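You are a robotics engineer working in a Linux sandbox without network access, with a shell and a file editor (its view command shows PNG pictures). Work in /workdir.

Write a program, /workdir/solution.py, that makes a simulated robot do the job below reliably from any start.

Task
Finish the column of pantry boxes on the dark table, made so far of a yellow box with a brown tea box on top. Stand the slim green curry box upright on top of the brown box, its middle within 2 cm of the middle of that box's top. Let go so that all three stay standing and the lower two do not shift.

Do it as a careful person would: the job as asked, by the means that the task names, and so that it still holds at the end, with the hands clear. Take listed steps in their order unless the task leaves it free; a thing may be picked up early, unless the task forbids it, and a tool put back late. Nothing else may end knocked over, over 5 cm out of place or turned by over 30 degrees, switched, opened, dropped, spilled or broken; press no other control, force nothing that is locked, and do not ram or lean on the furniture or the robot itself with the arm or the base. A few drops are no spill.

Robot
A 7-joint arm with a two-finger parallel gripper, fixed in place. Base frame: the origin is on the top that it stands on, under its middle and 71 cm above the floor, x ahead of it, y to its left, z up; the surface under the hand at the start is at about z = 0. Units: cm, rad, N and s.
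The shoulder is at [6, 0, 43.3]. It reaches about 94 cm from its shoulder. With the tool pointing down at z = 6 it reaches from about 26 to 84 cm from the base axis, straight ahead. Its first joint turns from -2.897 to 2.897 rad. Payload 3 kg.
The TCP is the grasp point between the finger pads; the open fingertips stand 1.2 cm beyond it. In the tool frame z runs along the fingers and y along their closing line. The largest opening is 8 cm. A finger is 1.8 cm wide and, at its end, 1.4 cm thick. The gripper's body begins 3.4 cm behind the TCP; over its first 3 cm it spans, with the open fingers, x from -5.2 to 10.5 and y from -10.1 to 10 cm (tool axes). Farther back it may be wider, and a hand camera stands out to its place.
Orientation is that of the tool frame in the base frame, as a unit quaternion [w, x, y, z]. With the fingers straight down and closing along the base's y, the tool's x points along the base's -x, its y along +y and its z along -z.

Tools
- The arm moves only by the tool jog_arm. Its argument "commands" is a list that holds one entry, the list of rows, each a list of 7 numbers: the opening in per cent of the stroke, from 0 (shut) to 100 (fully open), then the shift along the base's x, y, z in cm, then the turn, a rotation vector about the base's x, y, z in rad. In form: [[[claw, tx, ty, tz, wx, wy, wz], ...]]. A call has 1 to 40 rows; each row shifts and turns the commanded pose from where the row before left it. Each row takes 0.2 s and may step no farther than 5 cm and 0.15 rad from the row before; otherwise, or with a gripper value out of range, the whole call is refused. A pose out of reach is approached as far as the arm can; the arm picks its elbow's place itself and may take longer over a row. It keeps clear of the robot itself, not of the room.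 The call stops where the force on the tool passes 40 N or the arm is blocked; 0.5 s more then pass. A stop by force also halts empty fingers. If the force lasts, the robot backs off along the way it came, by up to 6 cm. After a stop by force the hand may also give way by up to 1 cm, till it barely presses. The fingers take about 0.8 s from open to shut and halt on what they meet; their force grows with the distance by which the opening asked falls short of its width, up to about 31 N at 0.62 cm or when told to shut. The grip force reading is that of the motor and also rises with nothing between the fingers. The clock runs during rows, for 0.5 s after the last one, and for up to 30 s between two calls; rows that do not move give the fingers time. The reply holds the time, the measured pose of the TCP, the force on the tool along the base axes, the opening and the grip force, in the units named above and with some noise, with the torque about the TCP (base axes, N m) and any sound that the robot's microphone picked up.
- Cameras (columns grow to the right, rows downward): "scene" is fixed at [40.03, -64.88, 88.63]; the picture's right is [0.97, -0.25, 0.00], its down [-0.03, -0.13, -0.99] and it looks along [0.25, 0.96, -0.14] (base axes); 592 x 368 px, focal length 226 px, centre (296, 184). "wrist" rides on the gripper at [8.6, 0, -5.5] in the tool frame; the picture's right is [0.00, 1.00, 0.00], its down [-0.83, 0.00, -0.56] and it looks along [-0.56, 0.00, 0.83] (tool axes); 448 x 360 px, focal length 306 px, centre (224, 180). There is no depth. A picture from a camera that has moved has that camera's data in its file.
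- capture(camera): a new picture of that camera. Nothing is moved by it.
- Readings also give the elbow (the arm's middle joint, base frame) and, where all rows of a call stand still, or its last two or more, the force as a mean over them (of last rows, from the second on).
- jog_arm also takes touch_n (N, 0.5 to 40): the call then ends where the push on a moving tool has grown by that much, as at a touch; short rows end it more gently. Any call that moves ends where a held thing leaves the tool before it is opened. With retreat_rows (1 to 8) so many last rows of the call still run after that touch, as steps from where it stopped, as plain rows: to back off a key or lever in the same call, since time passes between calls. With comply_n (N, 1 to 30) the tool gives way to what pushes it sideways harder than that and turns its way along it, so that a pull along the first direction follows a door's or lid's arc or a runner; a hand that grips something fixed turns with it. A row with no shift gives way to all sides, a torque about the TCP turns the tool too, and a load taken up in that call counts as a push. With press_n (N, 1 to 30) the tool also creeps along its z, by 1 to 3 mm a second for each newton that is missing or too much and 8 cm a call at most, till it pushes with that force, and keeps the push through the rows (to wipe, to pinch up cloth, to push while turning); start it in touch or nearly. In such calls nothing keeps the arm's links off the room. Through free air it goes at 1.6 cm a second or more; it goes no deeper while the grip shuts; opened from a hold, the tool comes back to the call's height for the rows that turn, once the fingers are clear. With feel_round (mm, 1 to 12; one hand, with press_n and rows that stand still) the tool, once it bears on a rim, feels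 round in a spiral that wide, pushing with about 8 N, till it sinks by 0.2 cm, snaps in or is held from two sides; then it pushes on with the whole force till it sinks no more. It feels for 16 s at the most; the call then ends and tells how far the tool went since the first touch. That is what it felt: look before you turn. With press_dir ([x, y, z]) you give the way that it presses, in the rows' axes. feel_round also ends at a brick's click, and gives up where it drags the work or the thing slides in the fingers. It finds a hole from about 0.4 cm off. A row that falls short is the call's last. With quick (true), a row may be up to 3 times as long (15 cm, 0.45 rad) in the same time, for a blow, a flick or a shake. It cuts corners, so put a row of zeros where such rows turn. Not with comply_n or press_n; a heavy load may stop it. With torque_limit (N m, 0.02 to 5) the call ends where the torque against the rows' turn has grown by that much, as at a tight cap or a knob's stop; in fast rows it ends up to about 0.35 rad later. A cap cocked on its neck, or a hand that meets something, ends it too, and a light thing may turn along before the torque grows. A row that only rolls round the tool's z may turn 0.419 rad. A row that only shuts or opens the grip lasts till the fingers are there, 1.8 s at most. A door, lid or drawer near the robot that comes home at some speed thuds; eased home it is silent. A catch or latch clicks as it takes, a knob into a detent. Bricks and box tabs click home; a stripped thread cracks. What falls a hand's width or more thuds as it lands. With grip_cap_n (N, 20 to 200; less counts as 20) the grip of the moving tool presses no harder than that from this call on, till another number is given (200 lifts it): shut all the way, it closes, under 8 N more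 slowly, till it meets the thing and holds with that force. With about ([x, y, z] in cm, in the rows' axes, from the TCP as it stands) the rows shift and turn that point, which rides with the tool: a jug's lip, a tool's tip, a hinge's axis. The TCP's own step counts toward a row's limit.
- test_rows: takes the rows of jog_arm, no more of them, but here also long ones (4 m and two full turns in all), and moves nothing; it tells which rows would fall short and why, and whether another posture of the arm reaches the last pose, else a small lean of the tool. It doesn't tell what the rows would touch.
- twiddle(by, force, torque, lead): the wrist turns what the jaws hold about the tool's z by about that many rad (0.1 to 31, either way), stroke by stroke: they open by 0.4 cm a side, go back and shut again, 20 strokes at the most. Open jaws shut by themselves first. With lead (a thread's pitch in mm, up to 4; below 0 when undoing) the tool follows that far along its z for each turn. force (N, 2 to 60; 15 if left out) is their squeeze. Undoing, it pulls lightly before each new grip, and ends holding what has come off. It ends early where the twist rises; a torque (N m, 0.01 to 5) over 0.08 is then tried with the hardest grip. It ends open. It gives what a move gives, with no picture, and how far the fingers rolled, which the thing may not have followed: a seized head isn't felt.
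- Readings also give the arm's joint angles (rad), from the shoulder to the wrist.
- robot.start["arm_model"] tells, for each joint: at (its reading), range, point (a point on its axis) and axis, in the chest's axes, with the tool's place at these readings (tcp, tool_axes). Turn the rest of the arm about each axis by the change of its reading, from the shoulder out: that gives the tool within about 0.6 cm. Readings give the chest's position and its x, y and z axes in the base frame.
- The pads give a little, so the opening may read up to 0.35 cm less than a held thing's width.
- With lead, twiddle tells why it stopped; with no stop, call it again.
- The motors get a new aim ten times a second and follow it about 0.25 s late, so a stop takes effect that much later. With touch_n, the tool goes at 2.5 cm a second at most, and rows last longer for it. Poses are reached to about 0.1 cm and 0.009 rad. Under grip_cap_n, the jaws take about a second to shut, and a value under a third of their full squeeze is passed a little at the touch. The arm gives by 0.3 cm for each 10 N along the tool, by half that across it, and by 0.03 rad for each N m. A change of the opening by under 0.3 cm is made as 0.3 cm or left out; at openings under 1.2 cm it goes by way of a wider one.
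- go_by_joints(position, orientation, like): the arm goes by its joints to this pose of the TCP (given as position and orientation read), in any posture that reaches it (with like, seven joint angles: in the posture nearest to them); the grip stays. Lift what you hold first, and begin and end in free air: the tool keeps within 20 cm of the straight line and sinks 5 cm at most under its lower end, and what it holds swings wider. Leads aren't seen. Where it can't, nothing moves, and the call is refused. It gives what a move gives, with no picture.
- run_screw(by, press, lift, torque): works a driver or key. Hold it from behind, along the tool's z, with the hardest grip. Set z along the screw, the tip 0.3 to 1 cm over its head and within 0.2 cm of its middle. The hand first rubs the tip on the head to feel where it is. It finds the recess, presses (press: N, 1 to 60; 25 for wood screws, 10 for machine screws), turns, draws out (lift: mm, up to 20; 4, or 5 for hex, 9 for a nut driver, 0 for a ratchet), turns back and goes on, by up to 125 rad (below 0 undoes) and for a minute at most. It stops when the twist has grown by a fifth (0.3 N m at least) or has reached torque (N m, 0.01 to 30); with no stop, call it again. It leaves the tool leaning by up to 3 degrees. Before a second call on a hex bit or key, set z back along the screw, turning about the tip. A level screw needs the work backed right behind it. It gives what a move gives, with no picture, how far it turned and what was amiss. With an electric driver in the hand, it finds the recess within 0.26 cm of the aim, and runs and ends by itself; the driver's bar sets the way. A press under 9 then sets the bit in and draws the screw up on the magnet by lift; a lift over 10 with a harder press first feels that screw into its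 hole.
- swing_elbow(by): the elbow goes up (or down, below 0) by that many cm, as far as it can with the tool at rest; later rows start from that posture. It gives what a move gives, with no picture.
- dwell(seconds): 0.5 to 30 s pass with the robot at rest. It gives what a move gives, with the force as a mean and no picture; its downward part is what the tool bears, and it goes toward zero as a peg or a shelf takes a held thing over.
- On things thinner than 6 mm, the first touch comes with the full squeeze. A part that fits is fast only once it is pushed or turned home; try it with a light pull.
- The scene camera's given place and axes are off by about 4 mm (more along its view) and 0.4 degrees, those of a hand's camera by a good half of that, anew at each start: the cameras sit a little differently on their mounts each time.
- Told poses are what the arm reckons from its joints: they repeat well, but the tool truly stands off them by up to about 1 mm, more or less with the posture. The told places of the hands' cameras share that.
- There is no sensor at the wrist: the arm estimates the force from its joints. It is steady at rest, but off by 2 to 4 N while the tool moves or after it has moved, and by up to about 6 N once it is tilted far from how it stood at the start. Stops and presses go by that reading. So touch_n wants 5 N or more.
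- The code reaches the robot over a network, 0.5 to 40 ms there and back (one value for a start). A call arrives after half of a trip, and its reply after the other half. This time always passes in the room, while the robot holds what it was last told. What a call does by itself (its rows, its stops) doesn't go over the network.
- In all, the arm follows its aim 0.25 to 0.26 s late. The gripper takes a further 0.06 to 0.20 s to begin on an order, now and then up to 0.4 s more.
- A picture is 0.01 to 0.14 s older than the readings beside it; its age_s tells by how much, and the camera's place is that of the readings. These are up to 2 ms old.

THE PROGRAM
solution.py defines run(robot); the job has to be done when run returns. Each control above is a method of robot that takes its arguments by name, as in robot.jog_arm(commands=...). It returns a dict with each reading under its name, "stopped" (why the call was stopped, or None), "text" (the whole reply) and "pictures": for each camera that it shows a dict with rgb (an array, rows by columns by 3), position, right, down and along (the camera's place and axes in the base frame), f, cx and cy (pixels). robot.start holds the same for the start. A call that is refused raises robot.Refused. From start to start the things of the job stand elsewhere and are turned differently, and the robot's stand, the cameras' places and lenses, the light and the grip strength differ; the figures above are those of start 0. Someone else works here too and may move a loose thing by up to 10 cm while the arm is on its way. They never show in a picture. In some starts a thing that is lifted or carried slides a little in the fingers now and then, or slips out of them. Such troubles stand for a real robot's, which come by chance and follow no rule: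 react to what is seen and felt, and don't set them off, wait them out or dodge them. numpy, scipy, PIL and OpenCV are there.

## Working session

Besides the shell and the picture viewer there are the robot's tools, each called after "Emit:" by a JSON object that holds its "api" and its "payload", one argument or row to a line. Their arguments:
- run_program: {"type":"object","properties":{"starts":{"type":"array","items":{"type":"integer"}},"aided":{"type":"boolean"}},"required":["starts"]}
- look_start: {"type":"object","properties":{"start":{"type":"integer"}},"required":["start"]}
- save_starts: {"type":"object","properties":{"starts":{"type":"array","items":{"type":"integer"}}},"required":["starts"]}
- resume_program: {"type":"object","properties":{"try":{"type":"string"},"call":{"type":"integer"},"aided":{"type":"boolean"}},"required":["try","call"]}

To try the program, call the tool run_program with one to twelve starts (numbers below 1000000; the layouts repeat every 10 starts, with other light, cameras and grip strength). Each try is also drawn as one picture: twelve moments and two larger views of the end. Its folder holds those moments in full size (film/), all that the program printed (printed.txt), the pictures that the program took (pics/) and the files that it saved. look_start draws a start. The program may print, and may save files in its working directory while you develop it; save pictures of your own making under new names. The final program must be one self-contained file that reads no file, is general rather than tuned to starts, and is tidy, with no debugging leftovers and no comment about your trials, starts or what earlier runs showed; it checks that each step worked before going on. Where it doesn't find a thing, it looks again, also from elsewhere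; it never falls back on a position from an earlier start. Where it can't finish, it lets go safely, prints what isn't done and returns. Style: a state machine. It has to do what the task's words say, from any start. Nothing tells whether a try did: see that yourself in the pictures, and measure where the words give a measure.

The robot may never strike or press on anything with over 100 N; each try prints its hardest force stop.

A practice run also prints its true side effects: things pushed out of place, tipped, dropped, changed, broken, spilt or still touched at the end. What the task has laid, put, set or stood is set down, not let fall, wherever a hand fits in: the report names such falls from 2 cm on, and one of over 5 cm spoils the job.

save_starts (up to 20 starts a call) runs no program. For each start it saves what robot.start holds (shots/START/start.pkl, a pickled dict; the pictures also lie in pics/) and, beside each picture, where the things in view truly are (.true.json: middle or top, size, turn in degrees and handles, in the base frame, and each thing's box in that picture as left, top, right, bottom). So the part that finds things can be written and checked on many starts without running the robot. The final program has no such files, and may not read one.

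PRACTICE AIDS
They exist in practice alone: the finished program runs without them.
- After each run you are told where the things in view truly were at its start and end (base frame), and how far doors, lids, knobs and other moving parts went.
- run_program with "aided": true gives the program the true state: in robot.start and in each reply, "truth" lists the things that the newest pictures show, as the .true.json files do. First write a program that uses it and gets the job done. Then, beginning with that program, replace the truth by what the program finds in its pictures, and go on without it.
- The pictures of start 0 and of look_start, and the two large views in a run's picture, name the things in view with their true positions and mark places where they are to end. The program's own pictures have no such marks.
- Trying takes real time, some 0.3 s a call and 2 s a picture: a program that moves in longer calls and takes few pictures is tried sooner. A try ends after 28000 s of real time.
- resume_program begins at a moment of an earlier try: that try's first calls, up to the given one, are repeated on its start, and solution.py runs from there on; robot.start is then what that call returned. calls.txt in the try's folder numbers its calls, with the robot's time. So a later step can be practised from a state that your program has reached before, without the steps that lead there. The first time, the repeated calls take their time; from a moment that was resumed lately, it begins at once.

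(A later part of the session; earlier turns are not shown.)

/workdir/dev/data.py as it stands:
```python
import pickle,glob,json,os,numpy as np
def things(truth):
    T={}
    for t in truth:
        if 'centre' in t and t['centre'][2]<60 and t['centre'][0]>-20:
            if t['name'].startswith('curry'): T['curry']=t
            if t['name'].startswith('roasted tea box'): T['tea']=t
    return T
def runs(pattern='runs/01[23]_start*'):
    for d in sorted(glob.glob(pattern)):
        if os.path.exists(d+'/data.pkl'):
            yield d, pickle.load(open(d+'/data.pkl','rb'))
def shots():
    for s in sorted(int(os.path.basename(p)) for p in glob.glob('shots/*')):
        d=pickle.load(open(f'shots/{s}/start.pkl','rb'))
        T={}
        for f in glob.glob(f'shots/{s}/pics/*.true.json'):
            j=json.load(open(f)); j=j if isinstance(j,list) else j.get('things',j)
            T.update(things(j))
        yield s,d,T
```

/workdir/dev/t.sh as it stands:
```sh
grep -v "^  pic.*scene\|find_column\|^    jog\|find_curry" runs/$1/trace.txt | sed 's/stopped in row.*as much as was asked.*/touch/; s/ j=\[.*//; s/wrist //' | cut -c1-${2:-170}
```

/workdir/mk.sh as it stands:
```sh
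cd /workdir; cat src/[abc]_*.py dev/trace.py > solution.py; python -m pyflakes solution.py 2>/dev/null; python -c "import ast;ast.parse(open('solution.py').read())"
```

```bash
cd /workdir && sed -n 330,620p src/c_job.py; cat dev/trace.py dev/drop.py
```

```text
            view = self.view()
            if Match(view, CURRY_BOX).support(self.curry)[2] > 0.3:
                seen = follow_curry(view, self.tea, self.curry)
                if not is_curry(seen, 0.25) or apart(seen.pose, self.curry) > 1.2:
                    return self.withdraw("The curry box is not where it was seen before.", stage)
                self.curry = seen.pose
        if not arm.keeps_clear(way_down(self.curry, grasp)[2:], column):
            return self.withdraw("The arm does not get to the curry box this way.", 1)
        if grasp.tip is not None:
            return self.edge_in
        if arm.move(self.curry @ grasp.on_box, step=0.5, touch_n=8):
            return self.take
        return self.withdraw("The fingers did not get round the curry box.", 2)

    def edge_in(self):
        """Get the fingers down both sides of the flat box, which is as wide as they open.

        Each fingertip in turn feels its top. Then the first goes down beside it and pushes it along,
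        which leaves the second just clear of its far edge, and the hand rolls level and presses down.
        """
        arm, grasp = self.arm, self.plan.grasp
        up, inward = edging_axes(self.curry, grasp)
        across = np.cross(inward, up)

        def pose(outside, depth, roll):
            return edging(self.curry, grasp, outside, depth, roll)

        def sunk():
            return (pose(0, 0, 0).to_base(grasp.tip) - arm.pose.to_base(grasp.tip)) @ up

        def feel(outside):
            arm.move(pose(outside, -1.4, ROLL), step=1.0)
            missed = arm.move(pose(outside, 1.8, ROLL), step=0.15, touch_n=6)
            depth = sunk()
            arm.move(pose(outside, depth - 1.0, ROLL), step=1.0)
            return np.nan if missed else depth

        near, far = feel(-1.0) + ROLL, feel(0.8) - ROLL * STROKE
        if not abs(far - near) < 1.4:
            return self.withdraw("The top of the curry box was not felt where it was seen.", 2)
        slope = (near - far) / STROKE if abs(near - far) > 0.2 else 0
        self.curry = self.curry.turned(slope * across, pose(0, 0, 0).to_base(grasp.tip)).shifted(-near * up)
        arm.move(pose(0.8, -0.6, ROLL), pose(0.8, 0.33, ROLL), step=0.3)
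        self.curry = shoved(self.curry, grasp, 0.4)
        for _ in range(3):
            arm.move(pose(0, 0.33, ROLL), step=0.3, pressing=True)
            spin = turn_between(self.curry.R, follow_curry(self.view(), self.tea, self.curry).pose.R)
            self.curry = self.curry.turned(np.clip(spin @ up, -0.05, 0.05) * up, pose(0, 0, 0).to_base(grasp.tip))
            free, start, self.curry = arm.reading["wrist_force"], pose(0, 0.33, ROLL), shoved(self.curry, grasp, 0.5)
            arm.move(start, pose(0, 0.33, 0), step=0.1, pressing=True)
            for depth in np.arange(0.6, 2.6, 0.3):
                arm.move(pose(0, depth, 0), step=0.1, pressing=True)
                if sunk() > ENTRY - 0.15 or np.subtract(arm.reading["wrist_force"], free) @ up > 23:
                    break
            if sunk() > 0.9:
                self.curry = arm.pose.shifted((sunk() - ENTRY) * up) @ grasp.on_box.inverse()
                return self.take
        self.hold = arm.pose.inverse() @ self.curry
        arm.move(pose(0, 0, 0), step=0.3, pressing=True)
        self.release()
        return self.withdraw("The fingers did not get round the curry box.", 0)

    def take(self):
        """Shut the fingers and check that they hold the box as planned."""
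        self.arm.grip(0)
        planned = self.hold = self.arm.pose.inverse() @ self.curry
        if abs(self.arm.gap - self.plan.grasp.width) < 0.5 and self.check_hold() and apart(self.hold, planned) < (3 if self.plan.rise else 1.5):
            return self.lift
        print("The fingers have not taken the curry box well.")
        self.release()
        return self.survey

    def lift(self):
        """Raise the box off its support and check that it has come along."""
        arm, planned = self.arm, self.hold
        self.haul(arm.pose.shifted(3 * (Z + 0.15 * away_from(self.tea, self.curry))), step=1.0)
        if (not self.check_hold() or apart(self.hold, planned) > (4 if self.plan.rise else 1.2)) and self.visits["put_back"] < 5:
            print("The curry box has slid in the fingers.")
            return self.put_back
        return self.turn_over if self.plan.rise else self.place if self.curry.p[2] > COLUMN_TOP else self.carry

    def turn_over(self):
        """Swing the fallen box round to its planned pose on the table, and leave it there."""
        plan = self.plan
        self.haul((self.curry @ plan.grasp.on_box).shifted(plan.rise * Z), step=2.0)
        arrived = self.arm.swing_to(plan.end)
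        self.check_grip()
        if not arrived:
            raise Trouble("the arm cannot turn it over")
        self.curry = plan.goal
        self.haul((plan.goal @ self.hold.inverse()).shifted(CARRY_GAP * Z), step=2.0)
        self.set_down(plan.goal)
        self.release()
        return self.survey

    def carry(self):
        """Take the box over the column, and see where the column's top is now."""
        route = carry_route(self.arm.pose, self.hold, self.plan.goal, self.tea)
        for way in (route, [beside_column(route[-1], self.curry, self.tea)]):
            self.haul(*way, step=2.0)
            view = self.view()
            self.check_hold(view)
            column = find_column(view, self.tea, [Box(self.arm.pose @ self.hold, CURRY)])
            if is_column(column):
                self.tea = column.pose
                return self.place
        print("The column is not where it was seen before.")
        self.haul(route[1], route[0], step=2.0)
        self.tea = None
        return self.put_back

    def place(self):
        """Set the box down on the middle of the brown box, and let go."""
        goal = upright_at(top_of(self.tea), self.plan.goal.R)
        self.haul((goal @ self.hold.inverse()).shifted(CARRY_GAP * Z), step=2.0)
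        self.set_down(goal)
        self.release()
        return self.verify

    def verify(self):
        """Look at the finished column; take the box again if it stands too far off the middle."""
        for attempt in range(3):
            if not self.look_at(top_of(self.tea) + 3 * Z, 38, np.pi - 0.7, 0.65, attempt):
                continue
            view = self.view()
            curry = find_curry(view, self.tea, upright_at(top_of(self.tea), self.plan.goal.R))
            if not (is_curry(curry) and is_upright(curry.pose) and curry.pose.p[2] > COLUMN_TOP):
                continue
            column = find_column(view, self.tea, [Box(curry.pose, CURRY)])
            if is_column(column):
                self.tea = column.pose
            self.curry = curry.pose
            off = np.linalg.norm(level(self.curry.p - self.tea.p))
            if off > AIM and (self.visits["verify"] < 3 or off > 2.0):
                return self.approach
            print(f"Done: the curry box stands on the brown box, {off:.1f} cm from the middle of its top.")
            return None
        return self.survey

    def put_back(self):
        """Set the box down where it came from, so as to take it afresh."""
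        self.set_down(self.curry)
        self.release()
        return self.survey

    def back_off(self):
        """Take the empty hand out of the way of a box that has slipped."""
        self.hold = None
        self.arm.grip(self.plan.grasp.opening)
        self.arm.move(self.arm.pose.shifted(6 * Z).raised_to(TRAVEL_Z))
        return self.survey

    def let_go(self):
        """Leave things safe: whatever is held is set down, and the hand is raised."""
        try:
            if self.hold:
                self.set_down(self.curry)
                self.release()
            self.arm.move(self.arm.pose.raised_to(TRAVEL_Z))
        except (Trouble, Dropped, self.robot.Refused) as trouble:
            print(f"The hand could not be cleared: {trouble!r}")

    # ---- looking

    def view(self):
        picture = self.robot.capture(camera="wrist")["pictures"]["wrist"]
        view = View(picture, [finger.carried_by(self.arm.pose) for finger in fingers(self.arm.gap)])
        self.views = self.views[-40:] + [view]
        return view

    def likely_spots(self):
        """Where to look: where the scene camera sees the boxes, around them, then all over the table."""
        view = View(self.robot.capture(camera="scene")["pictures"]["scene"])
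        seen = find_curry(view, self.tea)
        curry, tea = seen.pose if is_curry(seen) else self.curry, self.tea
        if curry and not tea:
            seen = find_column(view, places=PLACES[np.linalg.norm(PLACES - curry.p[:2], axis=1) < 45])
            tea = seen.pose if seen and seen.edges > 0.7 else None
        known = [pose.p for pose in (curry, tea) if pose]
        spots = [np.mean(known, 0)] + [known[0] + 22 * way for way in (0 * X, Y, -Y, -X)] if known else []
        return spots + [turn(azimuth * Z) @ (62, 0, 10) for azimuth in (1.0, 1.5, 0.5, 0.0, -0.5)]

    def look_at(self, target, distance, heading, slant, variant):
        """Point the wrist camera at the target; each variant prefers another side. False if out of reach."""
        azimuth = np.arctan2(target[1], target[0])
        sides = [(heading, slant), (azimuth, slant + 0.3), (azimuth + np.pi / 2, slant)]
        for heading, tilt in sides[variant % 3:] + sides[:variant % 3]:
            pose = lookout(target, distance, heading, tilt).raised_to(COLUMN_TOP + CURRY[2] + 6)
            for joints, in self.arm.postures([pose], []):
                self.travel(joints)
                self.arm.move(self.arm.pose)
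                return True
        return False

    def check_hold(self, view=None):
        """Measure how the box sits in the fingers. False if the picture does not tell."""
        seen = find_held(view or self.view(), self.arm.pose, self.hold)
        if seen.colours > 0.4:
            self.hold = seen.pose
        return seen.colours > 0.4

    def check_grip(self):
        if self.arm.gap < self.plan.grasp.width - 0.8 or "left the tool" in (self.arm.reading["stopped"] or ""):
            raise Dropped

    # ---- moving

    def travel(self, joints):
        """Take the empty hand to a posture, over the top of everything."""
        arm = self.arm
        obstacles = (column_of(self.tea) if self.tea else []) + ([Box(self.curry, CURRY)] if self.curry else [])
        for _ in range(3):
            path = [arm.forward(between)[0] for between in np.linspace(arm.joints, joints, 32)]
            hand = np.vstack([HAND, finger_points(arm.gap)])
            if clearance(hand, path, obstacles) > 2.5 and min(pose.p[2] for pose in path) > TRAVEL_Z - 4:
                break
            arm.move(arm.pose.shifted(6 * Z))
        if arm.swing_to(joints):
            return
        if self.tea or not all(arm.swing_to(posture) for posture in [*ROUND_THE_MAST, joints]):
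            raise Trouble("the arm is blocked")

    def withdraw(self, reason, stages):
        """Give the grasp up, and go back by so many stages of the way in. Returns the next state."""
        print(reason)
        tool = self.curry @ self.plan.grasp.on_box
        self.arm.failed.append(tool)
        self.arm.move(self.arm.pose, *reversed(way_in(tool)[:stages]), step=2.0)
        return self.survey

    def haul(self, *poses, step, touch_n=None):
        """Move with the box in the fingers. True if a touch ended the move."""
        arrived = self.arm.move(*poses, step=step, **({"touch_n": touch_n} if touch_n else {}))
        self.check_grip()
        if not arrived and not touch_n:
            raise Trouble("the arm cannot go on with it")
        return not arrived

    def set_down(self, goal):
        """Lower the held box to the goal till its support is felt."""
        arm = self.arm
        for _ in range(6):
            self.check_hold()
            tool = goal @ self.hold.inverse()
            height = arm.pose.p[2] - tool.p[2]
            if height > 2.0:
                touched = self.haul(tool.shifted(height * Z), tool.shifted(1.2 * Z), step=0.4, touch_n=8)
            else:
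                touched = self.haul(tool.shifted(height * Z), tool.shifted(-1.2 * Z), step=0.15, touch_n=5)
            if touched:
                self.check_hold()
                if lowest(arm.pose @ self.hold) < lowest(goal) + 0.9:
                    return
        raise Trouble("no support is felt under it")

    def release(self):
        """Open the fingers and draw them off the box."""
        arm = self.arm
        arm.grip(self.plan.grasp.opening)
        self.curry = arm.pose @ self.hold
        if self.plan.grasp.tip is not None:
            self.twist_off()
        self.hold = None
        high, near, _ = way_in(arm.pose)
        arm.move(near, step=1.0)
        arm.move(high)

    def twist_off(self):
        """Open pads still cling to a box as wide as the stroke: twist them to and fro as they rise, till it stays behind."""
        arm, box = self.arm, self.curry
        for _ in range(40):
            start = arm.pose
            depths = -Box(box, CURRY).distance(start.to_base(PAD))
            if depths.max() < -0.5:
                return
            middle = start.to_base(PAD[depths >= min(0, depths.max())].mean(0))
            arm.move(*[start.turned(0.139 * (-1) ** k * start.R[:, 1], middle).shifted(0.04 * k * Z) for k in range(10)],
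                     start.shifted(0.4 * Z), step=3.5)
            box = arm.pose @ self.hold if self.check_hold() else self.curry
            raised = (self.curry.to_local(middle) @ (box.R - self.curry.R).T + box.p - self.curry.p)[2]
            if raised > 0.4:
                arm.move(arm.pose.shifted((0.2 - raised) * Z), step=0.3)
        raise Trouble("it clings to the fingers")


def run(robot):
    Job(robot).run()


import pickle as _pickle
_LOG = []
def _fmt(s):
    if s is None: return 'None'
    rv = np.degrees(Rotation.from_matrix(s.pose.R).as_rotvec())
    return f"{s.pose.p} rot{rv.round()} c{s.colours:.2f} e{s.edges:.2f} v{s.in_view:.2f}"
def _wrap(name):
    f = globals()[name]
    def g(*a, **k):
        r = f(*a, **k); _LOG.append(f"   {name} {_fmt(r)}"); return r
    globals()[name] = g
for _n in ('find_curry', 'find_column', 'find_held', 'follow_curry'): _wrap(_n)
def _state(name):
    f = getattr(Job, name)
    def g(self, *a, **k):
        _LOG.append(f"{name} t={self.arm.reading['clock']} tcp={self.arm.pose.p} gap={self.arm.gap} j={self.arm.joints}")
        return f(self, *a, **k)
    g.__name__ = name
    setattr(Job, name, g)
for _n in [n for n in 'survey approach take lift carry place verify put_back back_off inspect turn_over tip_up edge_in twist_off let_go release pull_in'.split() if hasattr(Job, n)]: _state(_n)
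_ff = find_fallen
def find_fallen(*a):
    r = _ff(*a); _LOG.append(f"   find_fallen {r.p} top{r.R[:,2]} front{r.R[:,1]}"); return r
_pl = Righting.plan
def _p(self, curry, lay):
    r = _pl(self, curry, lay)
    if lay: _LOG.append(f"   PLAN {r and (r.grasp.on_box.p, r.grasp.on_box.R[:,2], r.grasp.tip, 'goal', r.goal.p, r.goal.R[:,2], r.goal.R[:,1], r.rise, r.start, r.end)}".replace('array',''))
    return r
Righting.plan = _p
_jog = Arm.jog
def _j(self, rows, **o):
    r = _jog(self, rows, **o)
    import sys
    if sys._getframe(2).f_code.co_name in ('edge_in','tip_up','twist_off'): _LOG.append(f"    jog {self.pose.p} y{self.pose.R[:,1]*100} F={self.reading['wrist_force']} M={self.reading['moment']} g={self.gap}")
    if not r: _LOG.append(f"   STOP {self.pose.p} F={self.reading['wrist_force']} {str(self.reading['stopped'] or self.reading['text'][-250:])[:150]}")
    return r
Arm.jog = _j
class _Spy:
    def __init__(self, robot): self._r = robot
    def __getattr__(self, n): return getattr(self._r, n)
    def capture(self, **k):
        x = self._r.capture(**k)
        t = [f"{t['centre']} yaw{t['yaw']} tilt{t['tilt']}" for t in x.get('truth', []) if t['name'].startswith('curry')]
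        _LOG.append(f"  pic {len(_PICS)} {k['camera']} {t}"); _PICS.append(x)
        return x
_PICS = []
def run(robot):
    Job.MOST_VISITS = 9
    np.set_printoptions(suppress=True, precision=2, linewidth=200)
    try: Job(_Spy(robot)).run()
    finally:
        open('trace.txt', 'w').write('\n'.join(_LOG) + '\n'); _pickle.dump(_PICS, open('pics.pkl', 'wb'))


_carry = Job.carry
def _dropping(self):
    if self.visits["carry"] > 1 or self.visits["back_off"]:
        return _carry(self)
    arm = self.arm
    rng = np.random.default_rng(int(abs(self.curry.p[0] * 1e4 + self.tea.p[1] * 1e3)))
    way = sweep(arm.pose, *carry_route(arm.pose, self.hold, self.plan.goal, self.tea))
    load = np.vstack([HAND, Box(self.hold, CURRY).skin(2.0)])
    for _ in range(200):
        k, a = int(rng.integers(1, len(way) * 2 // 3)), rng.uniform(0, 6.28)
        end = way[k].turned(0.42 * np.array([np.cos(a), np.sin(a), 0]), way[k].p)
        if clearance(load, sweep(way[k], end), column_of(self.tea)) > 1.5 and np.cos(a - np.pi / 2) < 0.3 - 0 * k: break
    _LOG.append(f"   DROP at {k} of {len(way)} {a:.1f}")
    arm.move(*way[1:k + 1], end, step=2.5)
    arm.grip(4.5)
    raise Dropped
_dropping.__name__ = "carry"
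Job.carry = _dropping
```

```bash
cd /workdir && sh dev/t.sh 066_start36 200 | head -90; echo ======; sh dev/t.sh 066_start124 200 | head -70
```

```text
survey t=0.0 tcp=[25.13 38.02 58.5 ] gap=8.0
  pic 1 ['[18.8, 60.9, 8.0] yaw180.0 tilt0']
approach t=8.6 tcp=[32.48 55.73 56.44] gap=8.0
  pic 2 ['[18.8, 60.9, 8.0] yaw180.0 tilt0']
   follow_curry [18.6  61.01  8.  ] rot[0. 0. 0.] c0.96 e0.80 v1.00
  pic 3 ['[18.8, 60.9, 8.0] yaw180.0 tilt0']
   follow_curry [18.78 60.98  8.  ] rot[ 0.  0. -0.] c0.83 e0.51 v1.00
take t=19.4 tcp=[18.73 60.99 13.16] gap=8.0
  pic 4 ['[18.8, 60.9, 8.0] yaw180.0 tilt0']
   find_held [-0.22  0.    5.7 ] rot[180.   0.  -0.] c0.92 e0.55 v0.64
lift t=20.9 tcp=[18.72 60.98 13.16] gap=2.79
  pic 5 ['[18.6, 61.2, 11.0] yaw180.0 tilt0']
   find_held [-0.24 -0.01  5.67] rot[180.   0.  -0.] c0.92 e0.56 v0.64
   DROP at 6 of 22 4.5
back_off t=27.5 tcp=[18.85 61.   27.36] gap=4.49
survey t=30.1 tcp=[18.79 60.99 35.98] gap=7.98
  pic 7 ['[23.9, 57.0, 8.0] yaw180.0 tilt20']
inspect t=33.0 tcp=[33.1  55.6  56.46] gap=7.98
  pic 8 ['[23.9, 57.0, 8.0] yaw180.0 tilt20']
  pic 9 ['[23.9, 57.0, 8.0] yaw180.0 tilt20']
   find_fallen [23.6  56.88  8.  ] top[0. 0. 1.] front[-0.03  1.   -0.  ]
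approach t=44.4 tcp=[29.95 53.25 49.06] gap=7.98
  pic 10 ['[23.9, 57.0, 8.0] yaw180.0 tilt20']
   follow_curry [23.62 54.78  8.  ] rot[-0.  0. -0.] c0.89 e0.59 v0.88
survey t=53.3 tcp=[20.83 56.77 35.98] gap=7.98
  pic 12 ['[23.9, 57.0, 8.0] yaw180.0 tilt20']
inspect t=57.7 tcp=[37.48 63.69 53.13] gap=7.98
  pic 13 ['[23.9, 57.0, 8.0] yaw180.0 tilt20']
  pic 14 ['[23.9, 57.0, 8.0] yaw180.0 tilt20']
   find_fallen [24.27 57.03  8.  ] top[-0. -0.  1.] front[0.03 1.   0.  ]
approach t=69.2 tcp=[29.66 52.88 49.01] gap=7.98
  pic 15 ['[23.9, 57.0, 8.0] yaw180.0 tilt20']
   follow_curry [23.73 54.83  8.  ] rot[ 0. -0. -0.] c0.90 e0.71 v0.94
survey t=79.3 tcp=[20.03 57.16 35.97] gap=7.98
  pic 17 ['[23.9, 57.0, 8.0] yaw180.0 tilt20']
inspect t=83.7 tcp=[35.83 53.62 56.37] gap=7.98
  pic 18 ['[23.9, 57.0, 8.0] yaw180.0 tilt20']
  pic 19 ['[23.9, 57.0, 8.0] yaw180.0 tilt20']
   find_fallen [23.87 55.79  8.  ] top[0. 0. 1.] front[ 0.  1. -0.]
approach t=94.5 tcp=[29.52 53.62 49.  ] gap=7.98
  pic 20 ['[23.9, 57.0, 8.0] yaw180.0 tilt20']
  pic 21 ['[23.9, 57.0, 8.0] yaw180.0 tilt20']
   follow_curry [22.95 56.61  8.  ] rot[-0.  0. -2.] c0.21 e0.25 v0.92
survey t=113.2 tcp=[18.28 55.79 35.99] gap=7.98
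  pic 23 ['[23.9, 57.0, 8.0] yaw180.0 tilt20']
inspect t=122.6 tcp=[35.68 52.99 56.4 ] gap=7.98
  pic 24 ['[23.9, 57.0, 8.0] yaw180.0 tilt20']
  pic 25 ['[23.9, 57.0, 8.0] yaw180.0 tilt20']
   find_fallen [23.7  56.03  8.  ] top[0. 0. 1.] front[ 0.03  1.   -0.  ]
approach t=133.9 tcp=[29.65 53.63 49.  ] gap=7.98
  pic 26 ['[23.9, 57.0, 8.0] yaw180.0 tilt20']
   follow_curry [23.89 55.27  8.  ] rot[ -0.   0. -11.] c0.82 e0.41 v0.79
survey t=148.9 tcp=[19.49 56.23 35.99] gap=7.98
  pic 28 ['[23.9, 57.0, 8.0] yaw180.0 tilt20']
inspect t=157.2 tcp=[35.59 53.02 56.42] gap=7.98
  pic 29 ['[23.9, 57.0, 8.0] yaw180.0 tilt20']
  pic 30 ['[23.9, 57.0, 8.0] yaw180.0 tilt20']
   find_fallen [23.32 57.67  8.  ] top[-0.  0.  1.] front[0.21 0.98 0.  ]
approach t=168.7 tcp=[29.63 53.71 49.  ] gap=7.98
  pic 31 ['[23.9, 57.0, 8.0] yaw180.0 tilt20']
   follow_curry [23.88 55.65  8.  ] rot[ 0. -0. -8.] c0.72 e0.57 v0.96
survey t=183.5 tcp=[21.38 58.08 35.99] gap=7.98
  pic 33 ['[23.9, 57.0, 8.0] yaw180.0 tilt20']
inspect t=191.9 tcp=[35.38 53.88 56.43] gap=7.98
  pic 34 ['[23.9, 57.0, 8.0] yaw180.0 tilt20']
  pic 35 ['[23.9, 57.0, 8.0] yaw180.0 tilt20']
   find_fallen [24.85 55.7   8.  ] top[ 0. -0.  1.] front[-0.07  1.    0.  ]
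approach t=203.1 tcp=[29.73 53.52 48.97] gap=7.98
  pic 36 ['[23.9, 57.0, 8.0] yaw180.0 tilt20']
   follow_curry [23.76 54.72  8.  ] rot[ 0.  0. -2.] c0.92 e0.69 v0.95
survey t=213.6 tcp=[20.61 55.48 35.99] gap=7.98
  pic 38 ['[23.9, 57.0, 8.0] yaw180.0 tilt20']
inspect t=218.1 tcp=[37.53 63.64 53.13] gap=7.98
  pic 39 ['[23.9, 57.0, 8.0] yaw180.0 tilt20']
  pic 40 ['[23.9, 57.0, 8.0] yaw180.0 tilt20']
   find_fallen [24.24 56.97  8.  ] top[-0.  0.  1.] front[ 0.03  1.   -0.  ]
approach t=230.2 tcp=[29.81 52.77 49.04] gap=7.98
  pic 41 ['[23.9, 57.0, 8.0] yaw180.0 tilt20']
   follow_curry [23.69 54.82  8.  ] rot[-0. -0. -1.] c0.86 e0.63 v0.89
survey t=239.1 tcp=[21.45 57.12 35.99] gap=7.98
  pic 43 ['[23.9, 57.0, 8.0] yaw180.0 tilt20']
inspect t=243.6 tcp=[37.67 63.78 53.14] gap=7.98
  pic 44 ['[23.9, 57.0, 8.0] yaw180.0 tilt20']
  pic 45 ['[23.9, 57.0, 8.0] yaw180.0 tilt20']
   find_fallen [24.32 57.02  8.  ] top[-0.  0.  1.] front[ 0.01  1.   -0.  ]
approach t=255.5 tcp=[29.73 52.81 48.99] gap=7.98
  pic 46 ['[23.9, 57.0, 8.0] yaw180.0 tilt20']
   follow_curry [23.81 55.13  8.  ] rot[ -0.  -0. -18.] c0.74 e0.51 v0.93
let_go t=270.7 tcp=[21.48 57.12 35.97] gap=7.98
======
survey t=0.0 tcp=[24.61 41.81 53.77] gap=7.99
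  pic 1 ['[19.5, 64.5, 8.0] yaw180.0 tilt0']
approach t=8.6 tcp=[33.4  57.62 56.46] gap=7.99
  pic 2 ['[19.5, 64.5, 8.0] yaw180.0 tilt0']
   follow_curry [19.49 64.2   8.  ] rot[0. 0. 0.] c0.97 e0.83 v1.00
  pic 3 ['[19.5, 64.5, 8.0] yaw180.0 tilt0']
   follow_curry [19.63 64.28  8.  ] rot[ 0.  0. -0.] c0.94 e0.78 v1.00
take t=19.5 tcp=[19.63 64.38 13.22] gap=7.99
  pic 4 ['[19.5, 64.4, 8.0] yaw180.0 tilt0']
   find_held [-0.11  0.17  5.34] rot[-180.   -0.    0.] c0.95 e0.53 v0.58
lift t=21.2 tcp=[19.63 64.39 13.23] gap=2.81
  pic 5 ['[19.3, 64.8, 11.0] yaw180.0 tilt0']
   find_held [-0.1   0.18  5.32] rot[-180.   -0.    0.] c0.94 e0.54 v0.58
   DROP at 8 of 22 3.3
back_off t=28.2 tcp=[20.66 62.8  30.76] gap=4.5
survey t=30.9 tcp=[20.65 62.84 36.68] gap=7.99
  pic 7 ['[21.4, 56.3, 7.9] yaw-171.0 tilt23']
inspect t=33.6 tcp=[37.83 61.78 53.14] gap=7.99
  pic 8 ['[21.4, 56.3, 7.9] yaw-171.0 tilt23']
  pic 9 ['[21.4, 56.3, 7.9] yaw-171.0 tilt23']
   find_fallen [21.35 55.68  8.  ] top[ 0. -0.  1.] front[-0.15  0.99  0.  ]
approach t=45.1 tcp=[27.23 52.16 48.94] gap=7.99
  pic 10 ['[21.4, 56.3, 7.9] yaw-171.0 tilt23']
   follow_curry [21.97 53.31  8.  ] rot[ 0.  0. 11.] c0.88 e0.63 v0.90
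survey t=55.1 tcp=[19.34 55.36 35.98] gap=7.99
  pic 12 ['[21.4, 56.3, 7.9] yaw-171.0 tilt23']
inspect t=59.2 tcp=[37.82 61.66 53.12] gap=7.99
  pic 13 ['[21.4, 56.3, 7.9] yaw-171.0 tilt23']
  pic 14 ['[21.4, 56.3, 7.9] yaw-171.0 tilt23']
   find_fallen [21.37 55.88  8.  ] top[ 0. -0.  1.] front[-0.16  0.99  0.  ]
approach t=71.5 tcp=[27.2  52.19 48.97] gap=7.99
  pic 15 ['[21.4, 56.3, 7.9] yaw-171.0 tilt23']
   follow_curry [21.93 53.36  8.  ] rot[0. 0. 9.] c0.94 e0.73 v0.96
survey t=80.5 tcp=[17.99 55.34 35.98] gap=7.99
  pic 17 ['[21.4, 56.3, 7.9] yaw-171.0 tilt23']
inspect t=84.8 tcp=[37.78 61.61 53.11] gap=7.99
  pic 18 ['[21.4, 56.3, 7.9] yaw-171.0 tilt23']
  pic 19 ['[21.4, 56.3, 7.9] yaw-171.0 tilt23']
   find_fallen [21.38 55.82  8.  ] top[-0. -0.  1.] front[-0.16  0.99  0.  ]
approach t=96.4 tcp=[27.18 52.15 49.04] gap=7.99
  pic 20 ['[21.4, 56.3, 7.9] yaw-171.0 tilt23']
   follow_curry [21.59 54.32  8.  ] rot[ 0. -0. -7.] c0.78 e0.54 v0.98
survey t=110.4 tcp=[19.42 55.4  36.07] gap=7.99
  pic 22 ['[21.4, 56.3, 7.9] yaw-171.0 tilt23']
inspect t=118.0 tcp=[34.31 52.6  56.42] gap=7.99
  pic 23 ['[21.4, 56.3, 7.9] yaw-171.0 tilt23']
  pic 24 ['[21.4, 56.3, 7.9] yaw-171.0 tilt23']
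   find_fallen [21.22 56.43  8.  ] top[-0. -0.  1.] front[0.03 1.   0.  ]
approach t=129.2 tcp=[27.2  52.2  49.02] gap=7.99
  pic 25 ['[21.4, 56.3, 7.9] yaw-171.0 tilt23']
   follow_curry [21.7  53.98  8.  ] rot[ 0.  0. 25.] c0.78 e0.49 v1.00
survey t=137.9 tcp=[21.2  56.48 35.98] gap=7.99
  pic 27 ['[21.4, 56.3, 7.9] yaw-171.0 tilt23']
inspect t=142.1 tcp=[37.82 61.69 53.13] gap=7.99
  pic 28 ['[21.4, 56.3, 7.9] yaw-171.0 tilt23']
  pic 29 ['[21.4, 56.3, 7.9] yaw-171.0 tilt23']
   find_fallen [22.53 56.81  8.  ] top[-0.  0.  1.] front[-0.12  0.99 -0.  ]
approach t=153.9 tcp=[27.21 52.14 48.95] gap=7.99
  pic 30 ['[21.4, 56.3, 7.9] yaw-171.0 tilt23']
   follow_curry [21.93 53.25  8.  ] rot[-0. -0.  9.] c0.88 e0.67 v0.94
survey t=164.1 tcp=[19.13 56.38 36.01] gap=7.99
  pic 32 ['[21.4, 56.3, 7.9] yaw-171.0 tilt23']
inspect t=167.2 tcp=[34.89 53.11 56.42] gap=7.99
  pic 33 ['[21.4, 56.3, 7.9] yaw-171.0 tilt23']
  pic 34 ['[21.4, 56.3, 7.9] yaw-171.0 tilt23']
   find_fallen [21.08 55.92  8.  ] top[0. 0. 1.] front[-0.11  0.99 -0.  ]
approach t=178.4 tcp=[27.18 52.2  48.99] gap=7.99
  pic 35 ['[21.4, 56.3, 7.9] yaw-171.0 tilt23']
   follow_curry [21.93 53.35  8.  ] rot[-0.  0. 10.] c0.81 e0.64 v0.92
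survey t=187.4 tcp=[20.08 55.76 36.01] gap=7.99
```

```bash
cd /workdir && cat dev/montage.py dev/fallen.py dev/lib.py dev/cover.py; python dev/montage.py runs/066_start36 7,8,9,10,21,14
```

```text
import sys,pickle,numpy as np,cv2
d=sys.argv[1]; idx=[int(x) for x in sys.argv[2].split(',')]
P=pickle.load(open(d+'/pics.pkl','rb'))
ims=[]
for i in idx:
    p=P[i]['pictures']; k='wrist' if 'wrist' in p else 'scene'
    im=np.array(p[k]['rgb'],np.uint8); im=cv2.resize(im,(448,360)); im=np.ascontiguousarray(im)
    cv2.putText(im,str(i),(5,20),0,0.7,(255,0,0),2); ims.append(im)
while len(ims)%3: ims.append(np.zeros_like(ims[0]))
M=np.vstack([np.hstack(ims[i:i+3]) for i in range(0,len(ims),3)])
cv2.imwrite('/tmp/m.png',M[...,::-1])
import sys,pickle,glob,time,re
sys.path.insert(0,'/workdir/dev')
from lib import *
import lib
np.set_printoptions(suppress=True,precision=2,linewidth=170)
def view_of(x): return View(x['pictures']['wrist'],[f.carried_by(tool_from(x['pictures']['wrist'])) for f in fingers(8)])
def sets(d):
    P=pickle.load(open(d+'/pics.pkl','rb')); last=[]
    for l in open(d+'/trace.txt'):
        m=re.match(r'  pic (\d+) wrist',l)
        if m: last.append(int(m[1]))
        if 'find_fallen' in l: yield [P[i] for i in last[-3:]]
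if __name__=='__main__':
  for d in sys.argv[2:]:
   for P in list(sets(d))[:int(sys.argv[1])]:
    T=[t_ for t_ in P[-1]['truth'] if t_['name'].startswith('curry')][0]
    if T['tilt']<5: continue
    V=[view_of(x) for x in P]; tea=find_column(V[0]).pose; rough=find_curry(V[0],tea).pose
    t=time.time(); p=find_fallen(V,tea,rough,Clutter([]))
    print(d,T['centre'],'err',p.p-T['centre'],p.R[2],T['tilt'],round(time.time()-t,1),flush=True)
import sys,time; sys.path.insert(0,'/workdir/dev')
from data import *
for f in sorted(glob.glob('/workdir/src/[abc]_*.py')): exec(open(f).read())
np.set_printoptions(suppress=True,precision=2,linewidth=170)
def toolpose(r):
    w,x,y,z=r['orientation']; return Pose(r['position'],Rotation.from_quat([x,y,z,w]).as_matrix())
def draw(pic,V,boxes):
    im=pic['rgb'][...,::-1].copy()
    for b in boxes:
        c=V.project(b.corners())
        for i,j in itertools.combinations(range(8),2):
            if bin(i^j).count('1')==1: cv2.line(im,tuple((c[i]*16-8).astype(int)),tuple((c[j]*16-8).astype(int)),(255,0,255) if i&j&1 else (0,0,255),1,cv2.LINE_AA,4)
    return im
class Fake:
    def __init__(s,start): s.start=start
def fake_arm(s=0): return Arm(Fake(pickle.load(open(f'/workdir/shots/{s}/start.pkl','rb'))))
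def tool_from(pic):
    cam=Pose(pic['position'],np.transpose([pic[k] for k in ('right','down','along')]))
    c,s=np.cos(CAMERA_LEAN),np.sin(CAMERA_LEAN)
    return cam@Pose(CAMERA_AT,np.transpose([[0,1,0],[-c,0,-s],[-s,0,c]])).inverse()
exec(open('/workdir/dev/lib.py').read())
arm=fake_arm(8); tea=Pose((30,50,21))
class FakeClutter(Clutter):
    def __init__(s): pass
    def hides(s,p): return (p[:,0]>39)|(p[:,1]<12)|((p[:,0]<10)&(p[:,2]<7))|(p[:,0]<-12)
def yaw_of(R): return round(np.degrees(np.arctan2(R[1,2],R[0,2])))
if __name__=='__main__':
    pass
    for rest,name in ((FLAT,'flat'),(ON_EDGE,'edge'))[:int(sys.argv[2])]:
      for xy in eval(sys.argv[1]):
        for top in range(-180,180,45):
            R=turn(Z*np.radians(top-yaw_of(rest)))@rest; curry=at_rest(Pose((*xy,0),R))
            if clearance(Box(curry,CURRY).skin(),[Pose()],column_of(tea))<0: continue
            t0=time.time()
            try:
                p=Righting(arm,tea,FakeClutter()).plan(curry,7); g=p.grasp.on_box
                print(name,xy,top,'STAND' if is_upright(p.goal) else f'lay{yaw_of(p.goal.R)}',p.goal.p[:2],'h',g.p[2].round(1),'up',g.R[2,2].round(2),'rise',p.rise,'j3',p.start[2].round(1),f'{time.time()-t0:.0f}s',flush=True)
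            except AttributeError as e: print(name,xy,top,'NONE',f'{time.time()-t0:.0f}s',flush=True)
```

View /tmp/m.png

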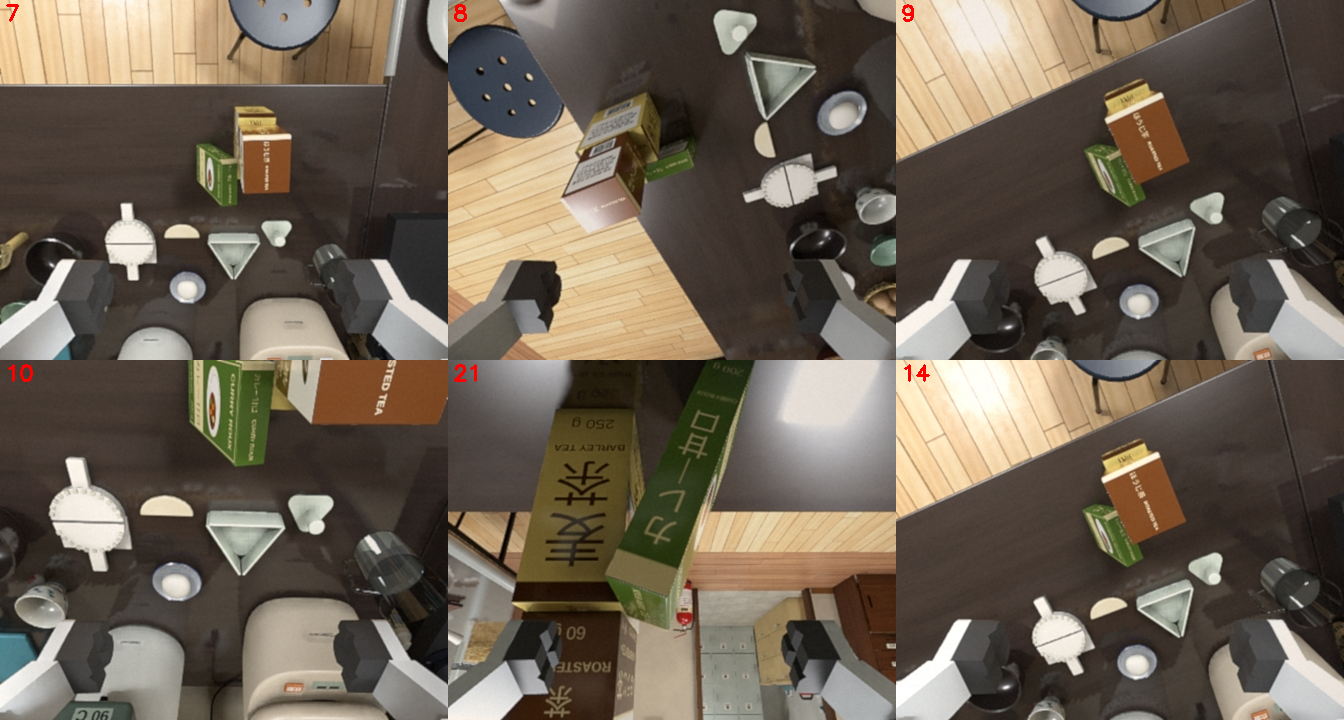

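```bash
cd /workdir && ls runs | wc -l; ls runs/023_start218; for d in runs/*; do if [ -f $d/trace.txt ] && grep -q "^back_off" $d/trace.txt && ! grep -q DROP $d/trace.txt; then echo "$d: $(grep -B3 -m1 '^back_off' $d/trace.txt | grep -o '^[a-z_]* t=[0-9.]*' | tr '\n' ' ') $(grep -m1 '^back_off' $d/trace.txt | cut -c1-60) -> $(grep -A12 -m1 '^back_off' $d/trace.txt | grep -m1 'pic.*wrist' | cut -c1-90)"; fi; done
```

```text
153
calls.txt
film
film.png
pics
pics.pkl
printed.txt
solution.py
trace.txt
runs/021_start207: carry t=67.2 back_off t=69.0  back_off t=69.0 tcp=[28.92 63.03 26.89] gap=0.0 j=[0.92 0.96 ->   pic 14 wrist ['[26.8, 62.7, 8.0] yaw180.0 tilt0']
runs/023_start211: carry t=23.2 back_off t=25.6  back_off t=25.6 tcp=[22.41 59.07 32.76] gap=0.0 j=[ 1.23  0. ->   pic 6 wrist []
runs/023_start216: carry t=25.5 back_off t=29.3  back_off t=29.3 tcp=[29.82 61.01 44.67] gap=0.0 j=[ 1.23  0. ->   pic 6 wrist []
runs/023_start218: place t=29.0 back_off t=31.5  back_off t=31.5 tcp=[30.13 53.31 44.51] gap=0.0 j=[ 1.18  0. ->   pic 7 wrist []
runs/023_start220: carry t=23.0 back_off t=25.5  back_off t=25.5 tcp=[15.3  64.78 32.27] gap=0.0 j=[ 1.37  0. ->   pic 6 wrist []
runs/023_start221: place t=81.4 back_off t=83.5  back_off t=83.5 tcp=[29.14 55.32 45.03] gap=0.0 j=[ 1.1   0. ->   pic 23 wrist []
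runs/023_start222: carry t=23.8 back_off t=27.2  back_off t=27.2 tcp=[29.54 63.45 41.92] gap=0.0 j=[ 1.19  0. ->   pic 6 wrist []
runs/030_start221: carry t=24.9 back_off t=27.8  back_off t=27.8 tcp=[19.52 57.89 29.85] gap=0.0 j=[ 1.25  0. ->   pic 6 wrist ['[9.8, 69.7, 2.7] yaw-118.0 tilt83']
runs/030_start36: carry t=58.0 back_off t=61.8  back_off t=61.8 tcp=[22.76 57.29 40.94] gap=0.0 j=[ 1.24  0. ->   pic 14 wrist ['[20.7, 45.9, 1.4] yaw-171.0 tilt90']
```

```bash
cd /workdir && grep -il "slip" runs/*/printed.txt | tr '\n' ' '; echo; ls runs | cut -d_ -f1 | uniq -c | awk '{printf "%s:%s ", $2, $1}'
```

```text
runs/012_start2/printed.txt runs/012_start3/printed.txt runs/012_start6/printed.txt runs/013_start31/printed.txt runs/013_start32/printed.txt runs/013_start33/printed.txt runs/013_start36/printed.txt runs/013_start41/printed.txt runs/021_start207/printed.txt runs/023_start211/printed.txt runs/023_start216/printed.txt runs/023_start218/printed.txt runs/023_start220/printed.txt runs/023_start221/printed.txt runs/023_start222/printed.txt runs/030_start221/printed.txt runs/030_start36/printed.txt runs/063_start110/printed.txt runs/063_start111/printed.txt runs/063_start112/printed.txt runs/063_start113/printed.txt runs/063_start114/printed.txt runs/063_start115/printed.txt runs/063_start116/printed.txt runs/063_start117/printed.txt runs/063_start118/printed.txt runs/063_start119/printed.txt runs/063_start120/printed.txt runs/063_start121/printed.txt runs/064_start122/printed.txt runs/064_start123/printed.txt runs/064_start124/printed.txt runs/064_start125/printed.txt runs/064_start126/printed.txt runs/064_start128/printed.txt runs/066_start122/printed.txt runs/066_start124/printed.txt runs/066_start126/printed.txt runs/066_start36/printed.txt 
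002:1 003:1 004:10 009:4 010:2 011:5 012:10 013:12 014:1 015:1 016:1 017:1 018:1 019:1 020:1 021:4 022:12 023:12 024:1 025:1 026:1 027:1 028:1 029:1 030:12 031:1 032:1 033:1 034:1 035:1 036:1 037:1 038:1 039:1 040:1 041:1 042:1 043:1 044:1 045:1 046:1 047:1 048:1 049:1 050:1 051:1 052:1 053:1 054:1 055:1 056:1 057:1 058:1 059:1 060:1 061:1 062:1 063:12 064:6 065:1 066:4 
```

```bash
cd /workdir && for d in runs/012_* runs/013_* runs/021_* runs/022_* runs/023_* runs/030_*; do echo "$d: $(grep -i 'slip\|slid\|done\|not ' $d/printed.txt | cut -c1-70 | uniq -c | head -4 | tr '\n' '|' | tr -s ' ')"; done
```

```text
runs/012_start0: 
runs/012_start1: 
runs/012_start2:  1 SLIP lift None 2.79 [-0.04 0. 5.53] [25.8, 76.4, 33.2] 0 ed; short|
runs/012_start3:  1 SLIP lift stopped in row 9: the held thing left the tool; the commande|
runs/012_start4: 
runs/012_start5: 
runs/012_start6:  1 SLIP lift3 None 2.76 [ 0.08 -0.02 8.7 ] [18.4, 61.2, 8.0] 0 | 1 SLIP lift stopped in row 5: the held thing left the tool; the commande|
runs/012_start7: 
runs/012_start8: 
runs/012_start9: 
runs/013_start30: 
runs/013_start31:  1 SLIP lift stopped in row 10: the held thing left the tool; the command|
runs/013_start32:  1 SLIP lift stopped in row 4: the held thing left the tool; the commande|
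runs/013_start33:  1 SLIP lift3 None 2.77 [-1.79 -0.01 7.75] [22.1, 62.6, 8.7] 0 | 1 SLIP lift None 2.81 [-1.72 0.07 7.78] [21.2, 64.0, 37.0] 0 | 1 SLIP side None 2.81 [-1.78 0.04 7.81] [30.1, 59.0, 39.0] 0 | 1 SLIP above None 2.81 [-1.71 0.06 7.78] [29.9, 50.0, 37.0] 1 |
runs/013_start34: 
runs/013_start35: 
runs/013_start36:  1 SLIP side stopped in row 6: the held thing left the tool; the commande|
runs/013_start37: 
runs/013_start38: 
runs/013_start39: 
runs/013_start40: 
runs/013_start41:  1 SLIP lift3 None 2.79 [-2.47 0.05 7.76] [21.2, 57.0, 8.8] 0 | 1 SLIP lift None 2.79 [-2.45 0.02 7.75] [19.9, 58.0, 36.9] 0 | 1 SLIP side None 2.79 [-2.48 -0.01 7.74] [30.2, 59.0, 39.0] 0 | 1 SLIP above None 2.79 [-2.48 -0.02 7.72] [29.9, 50.0, 37.1] 0 |
runs/021_start200:  1 Done: the curry box stands on the brown box, 0.5 cm from the middle of|
runs/021_start201:  1 Done: the curry box stands on the brown box, 0.3 cm from the middle of|
runs/021_start202:  1 Done: the curry box stands on the brown box, 0.2 cm from the middle of|
runs/021_start207:  1 The curry box has slid in the fingers.| 1 The curry box slipped out of the fingers.| 1 Done: the curry box stands on the brown box, 0.2 cm from the middle of|
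runs/022_start16:  1 Done: the curry box stands on the brown box, 0.1 cm from the middle of|
runs/022_start203:  1 Done: the curry box stands on the brown box, 0.1 cm from the middle of|
runs/022_start204:  1 Done: the curry box stands on the brown box, 0.2 cm from the middle of|
runs/022_start205:  1 Done: the curry box stands on the brown box, 0.3 cm from the middle of|
runs/022_start206:  1 Done: the curry box stands on the brown box, 0.1 cm from the middle of|
runs/022_start208:  1 Done: the curry box stands on the brown box, 0.0 cm from the middle of|
runs/022_start209:  1 Done: the curry box stands on the brown box, 0.2 cm from the middle of|
runs/022_start210:  1 Done: the curry box stands on the brown box, 0.2 cm from the middle of|
runs/022_start24:  1 The curry box has slid in the fingers.| 1 Done: the curry box stands on the brown box, 0.3 cm from the middle of|
runs/022_start74:  1 Done: the curry box stands on the brown box, 0.2 cm from the middle of|
runs/022_start90:  1 Done: the curry box stands on the brown box, 0.1 cm from the middle of|
runs/022_start95:  1 Done: the curry box stands on the brown box, 0.1 cm from the middle of|
runs/023_start211:  1 The curry box slipped out of the fingers.| 1 Not done: the curry box is not standing on the column, because it lies|
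runs/023_start212:  1 Done: the curry box stands on the brown box, 0.2 cm from the middle of|
runs/023_start213:  1 Done: the curry box stands on the brown box, 0.1 cm from the middle of|
runs/023_start214:  1 Done: the curry box stands on the brown box, 0.1 cm from the middle of|
runs/023_start215:  1 Done: the curry box stands on the brown box, 0.2 cm from the middle of|
runs/023_start216:  1 The curry box slipped out of the fingers.| 1 Not done: the curry box is not standing on the column, because the cur|
runs/023_start217:  1 Done: the curry box stands on the brown box, 0.1 cm from the middle of|
runs/023_start218:  1 The curry box slipped out of the fingers.| 1 Not done: the curry box is not standing on the column, because it lies|
runs/023_start219:  1 The curry box has slid in the fingers.| 1 Done: the curry box stands on the brown box, 0.3 cm from the middle of|
runs/023_start220:  1 The curry box slipped out of the fingers.| 1 Not done: the curry box is not standing on the column, because it lies|
runs/023_start221:  2 The curry box has slid in the fingers.| 1 The curry box slipped out of the fingers.| 1 Not done: the curry box is not standing on the column, because it lies|
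runs/023_start222:  1 The curry box slipped out of the fingers.| 1 Done: the curry box stands on the brown box, 0.1 cm from the middle of|
runs/030_start211:  1 Done: the curry box stands on the brown box, 0.2 cm from the middle of|
runs/030_start216:  1 Done: the curry box stands on the brown box, 0.1 cm from the middle of|
runs/030_start218:  1 Done: the curry box stands on the brown box, 0.0 cm from the middle of|
runs/030_start220:  1 The curry box has slid in the fingers.| 1 Done: the curry box stands on the brown box, 0.2 cm from the middle of|
runs/030_start221:  1 The curry box slipped out of the fingers.| 1 Not done: the curry box is not standing on the column, because it lies|
runs/030_start222:  1 Done: the curry box stands on the brown box, 0.1 cm from the middle of|
runs/030_start223:  1 Done: the curry box stands on the brown box, 0.1 cm from the middle of|
runs/030_start224:  1 Done: the curry box stands on the brown box, 0.1 cm from the middle of|
runs/030_start225:  1 Done: the curry box stands on the brown box, 0.2 cm from the middle of|
runs/030_start226:  1 Done: the curry box stands on the brown box, 0.1 cm from the middle of|
runs/030_start36:  1 The curry box has slid in the fingers.| 1 The curry box slipped out of the fingers.| 1 Not done: the curry box is not standing on the column, because it lies|
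runs/030_start8:  1 Done: the curry box stands on the brown box, 0.4 cm from the middle of|
```

```bash
cd /workdir && sh mk.sh
```

```text
(no output)
```

Emit:
{"api": "resume_program", "payload": {
  "try": "023_start220",
  "call": 23,
  "aided": true
}}

```text
start 220: the program ran to its end; ended at 676 s after 327 calls; force stops 0; side effects: curry is still touched; picture: runs/067_start220/film.png
truly, at the start (base frame, cm): curry roux box middle [12.0, 65.2, 8.0], turned 180.0 degrees; roasted tea box middle [25.0, 50.0, 21.0], turned 180.0 degrees
truly, at the end (base frame, cm): curry roux box middle [15.9, 66.1, 30.5], turned 90.0 degrees; roasted tea box middle [25.0, 50.0, 21.0], turned 180.0 degrees; barley tea box middle [25.0, 50.0, 7.5], turned 180.0 degrees; folded dumpling skin middle [2.5, 65.0, 0.4], turned 90.0 degrees; dumpling press middle [1.8, 77.0, 0.9], turned 90.0 degrees; rice ball mould middle [-3.2, 53.0, 2.0], turned 90.0 degrees; dumpling press leaf middle [-3.6, 77.0, 1.1], turned to -0.0 degrees (shut 0.0, open 180.0); rice ball plunger middle [1.7, 43.1, 2.5], turned 90.0 degrees; soy sauce dish middle [-12.0, 64.0, 0.9], turned 90.0 degrees
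truly, parts that move: dumpling press leaf turns from 0 (shut) to 180 (open) degrees: -0 at the start, -0 to -0 on the way, -0 at the end; rice cooker start key slides from 0 (shut) to 2 (open) mm: -0 at the start, -0 to -0 on the way, -0 at the end
The curry box slipped out of the fingers.
The curry box slipped out of the fingers.
The curry box slipped out of the fingers.
The fingers have not taken the curry box well.
The curry box slipped out of the fingers.
The curry box is not where it was seen before.
Not done: the curry box is not standing on the column, because the step 'survey' keeps failing.
```

Emit:
{"api": "resume_program", "payload": {
  "try": "023_start218",
  "call": 25,
  "aided": true
}}

```text
start 218: the program ran to its end; ended at 82 s after 13 calls; force stops 0; side effects: curry tipped; picture: runs/068_start218/film.png
truly, at the start (base frame, cm): curry roux box middle [21.8, 68.7, 8.0], turned 180.0 degrees; roasted tea box middle [30.0, 50.0, 21.0], turned 180.0 degrees
truly, at the end (base frame, cm): curry roux box middle [29.9, 66.5, 1.4], turned -180.0 degrees; roasted tea box middle [30.0, 50.0, 21.0], turned 180.0 degrees; barley tea box middle [30.0, 50.0, 7.5], turned 180.0 degrees
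Not done: the curry box is not standing on the column, because the hand cannot get at it.
```

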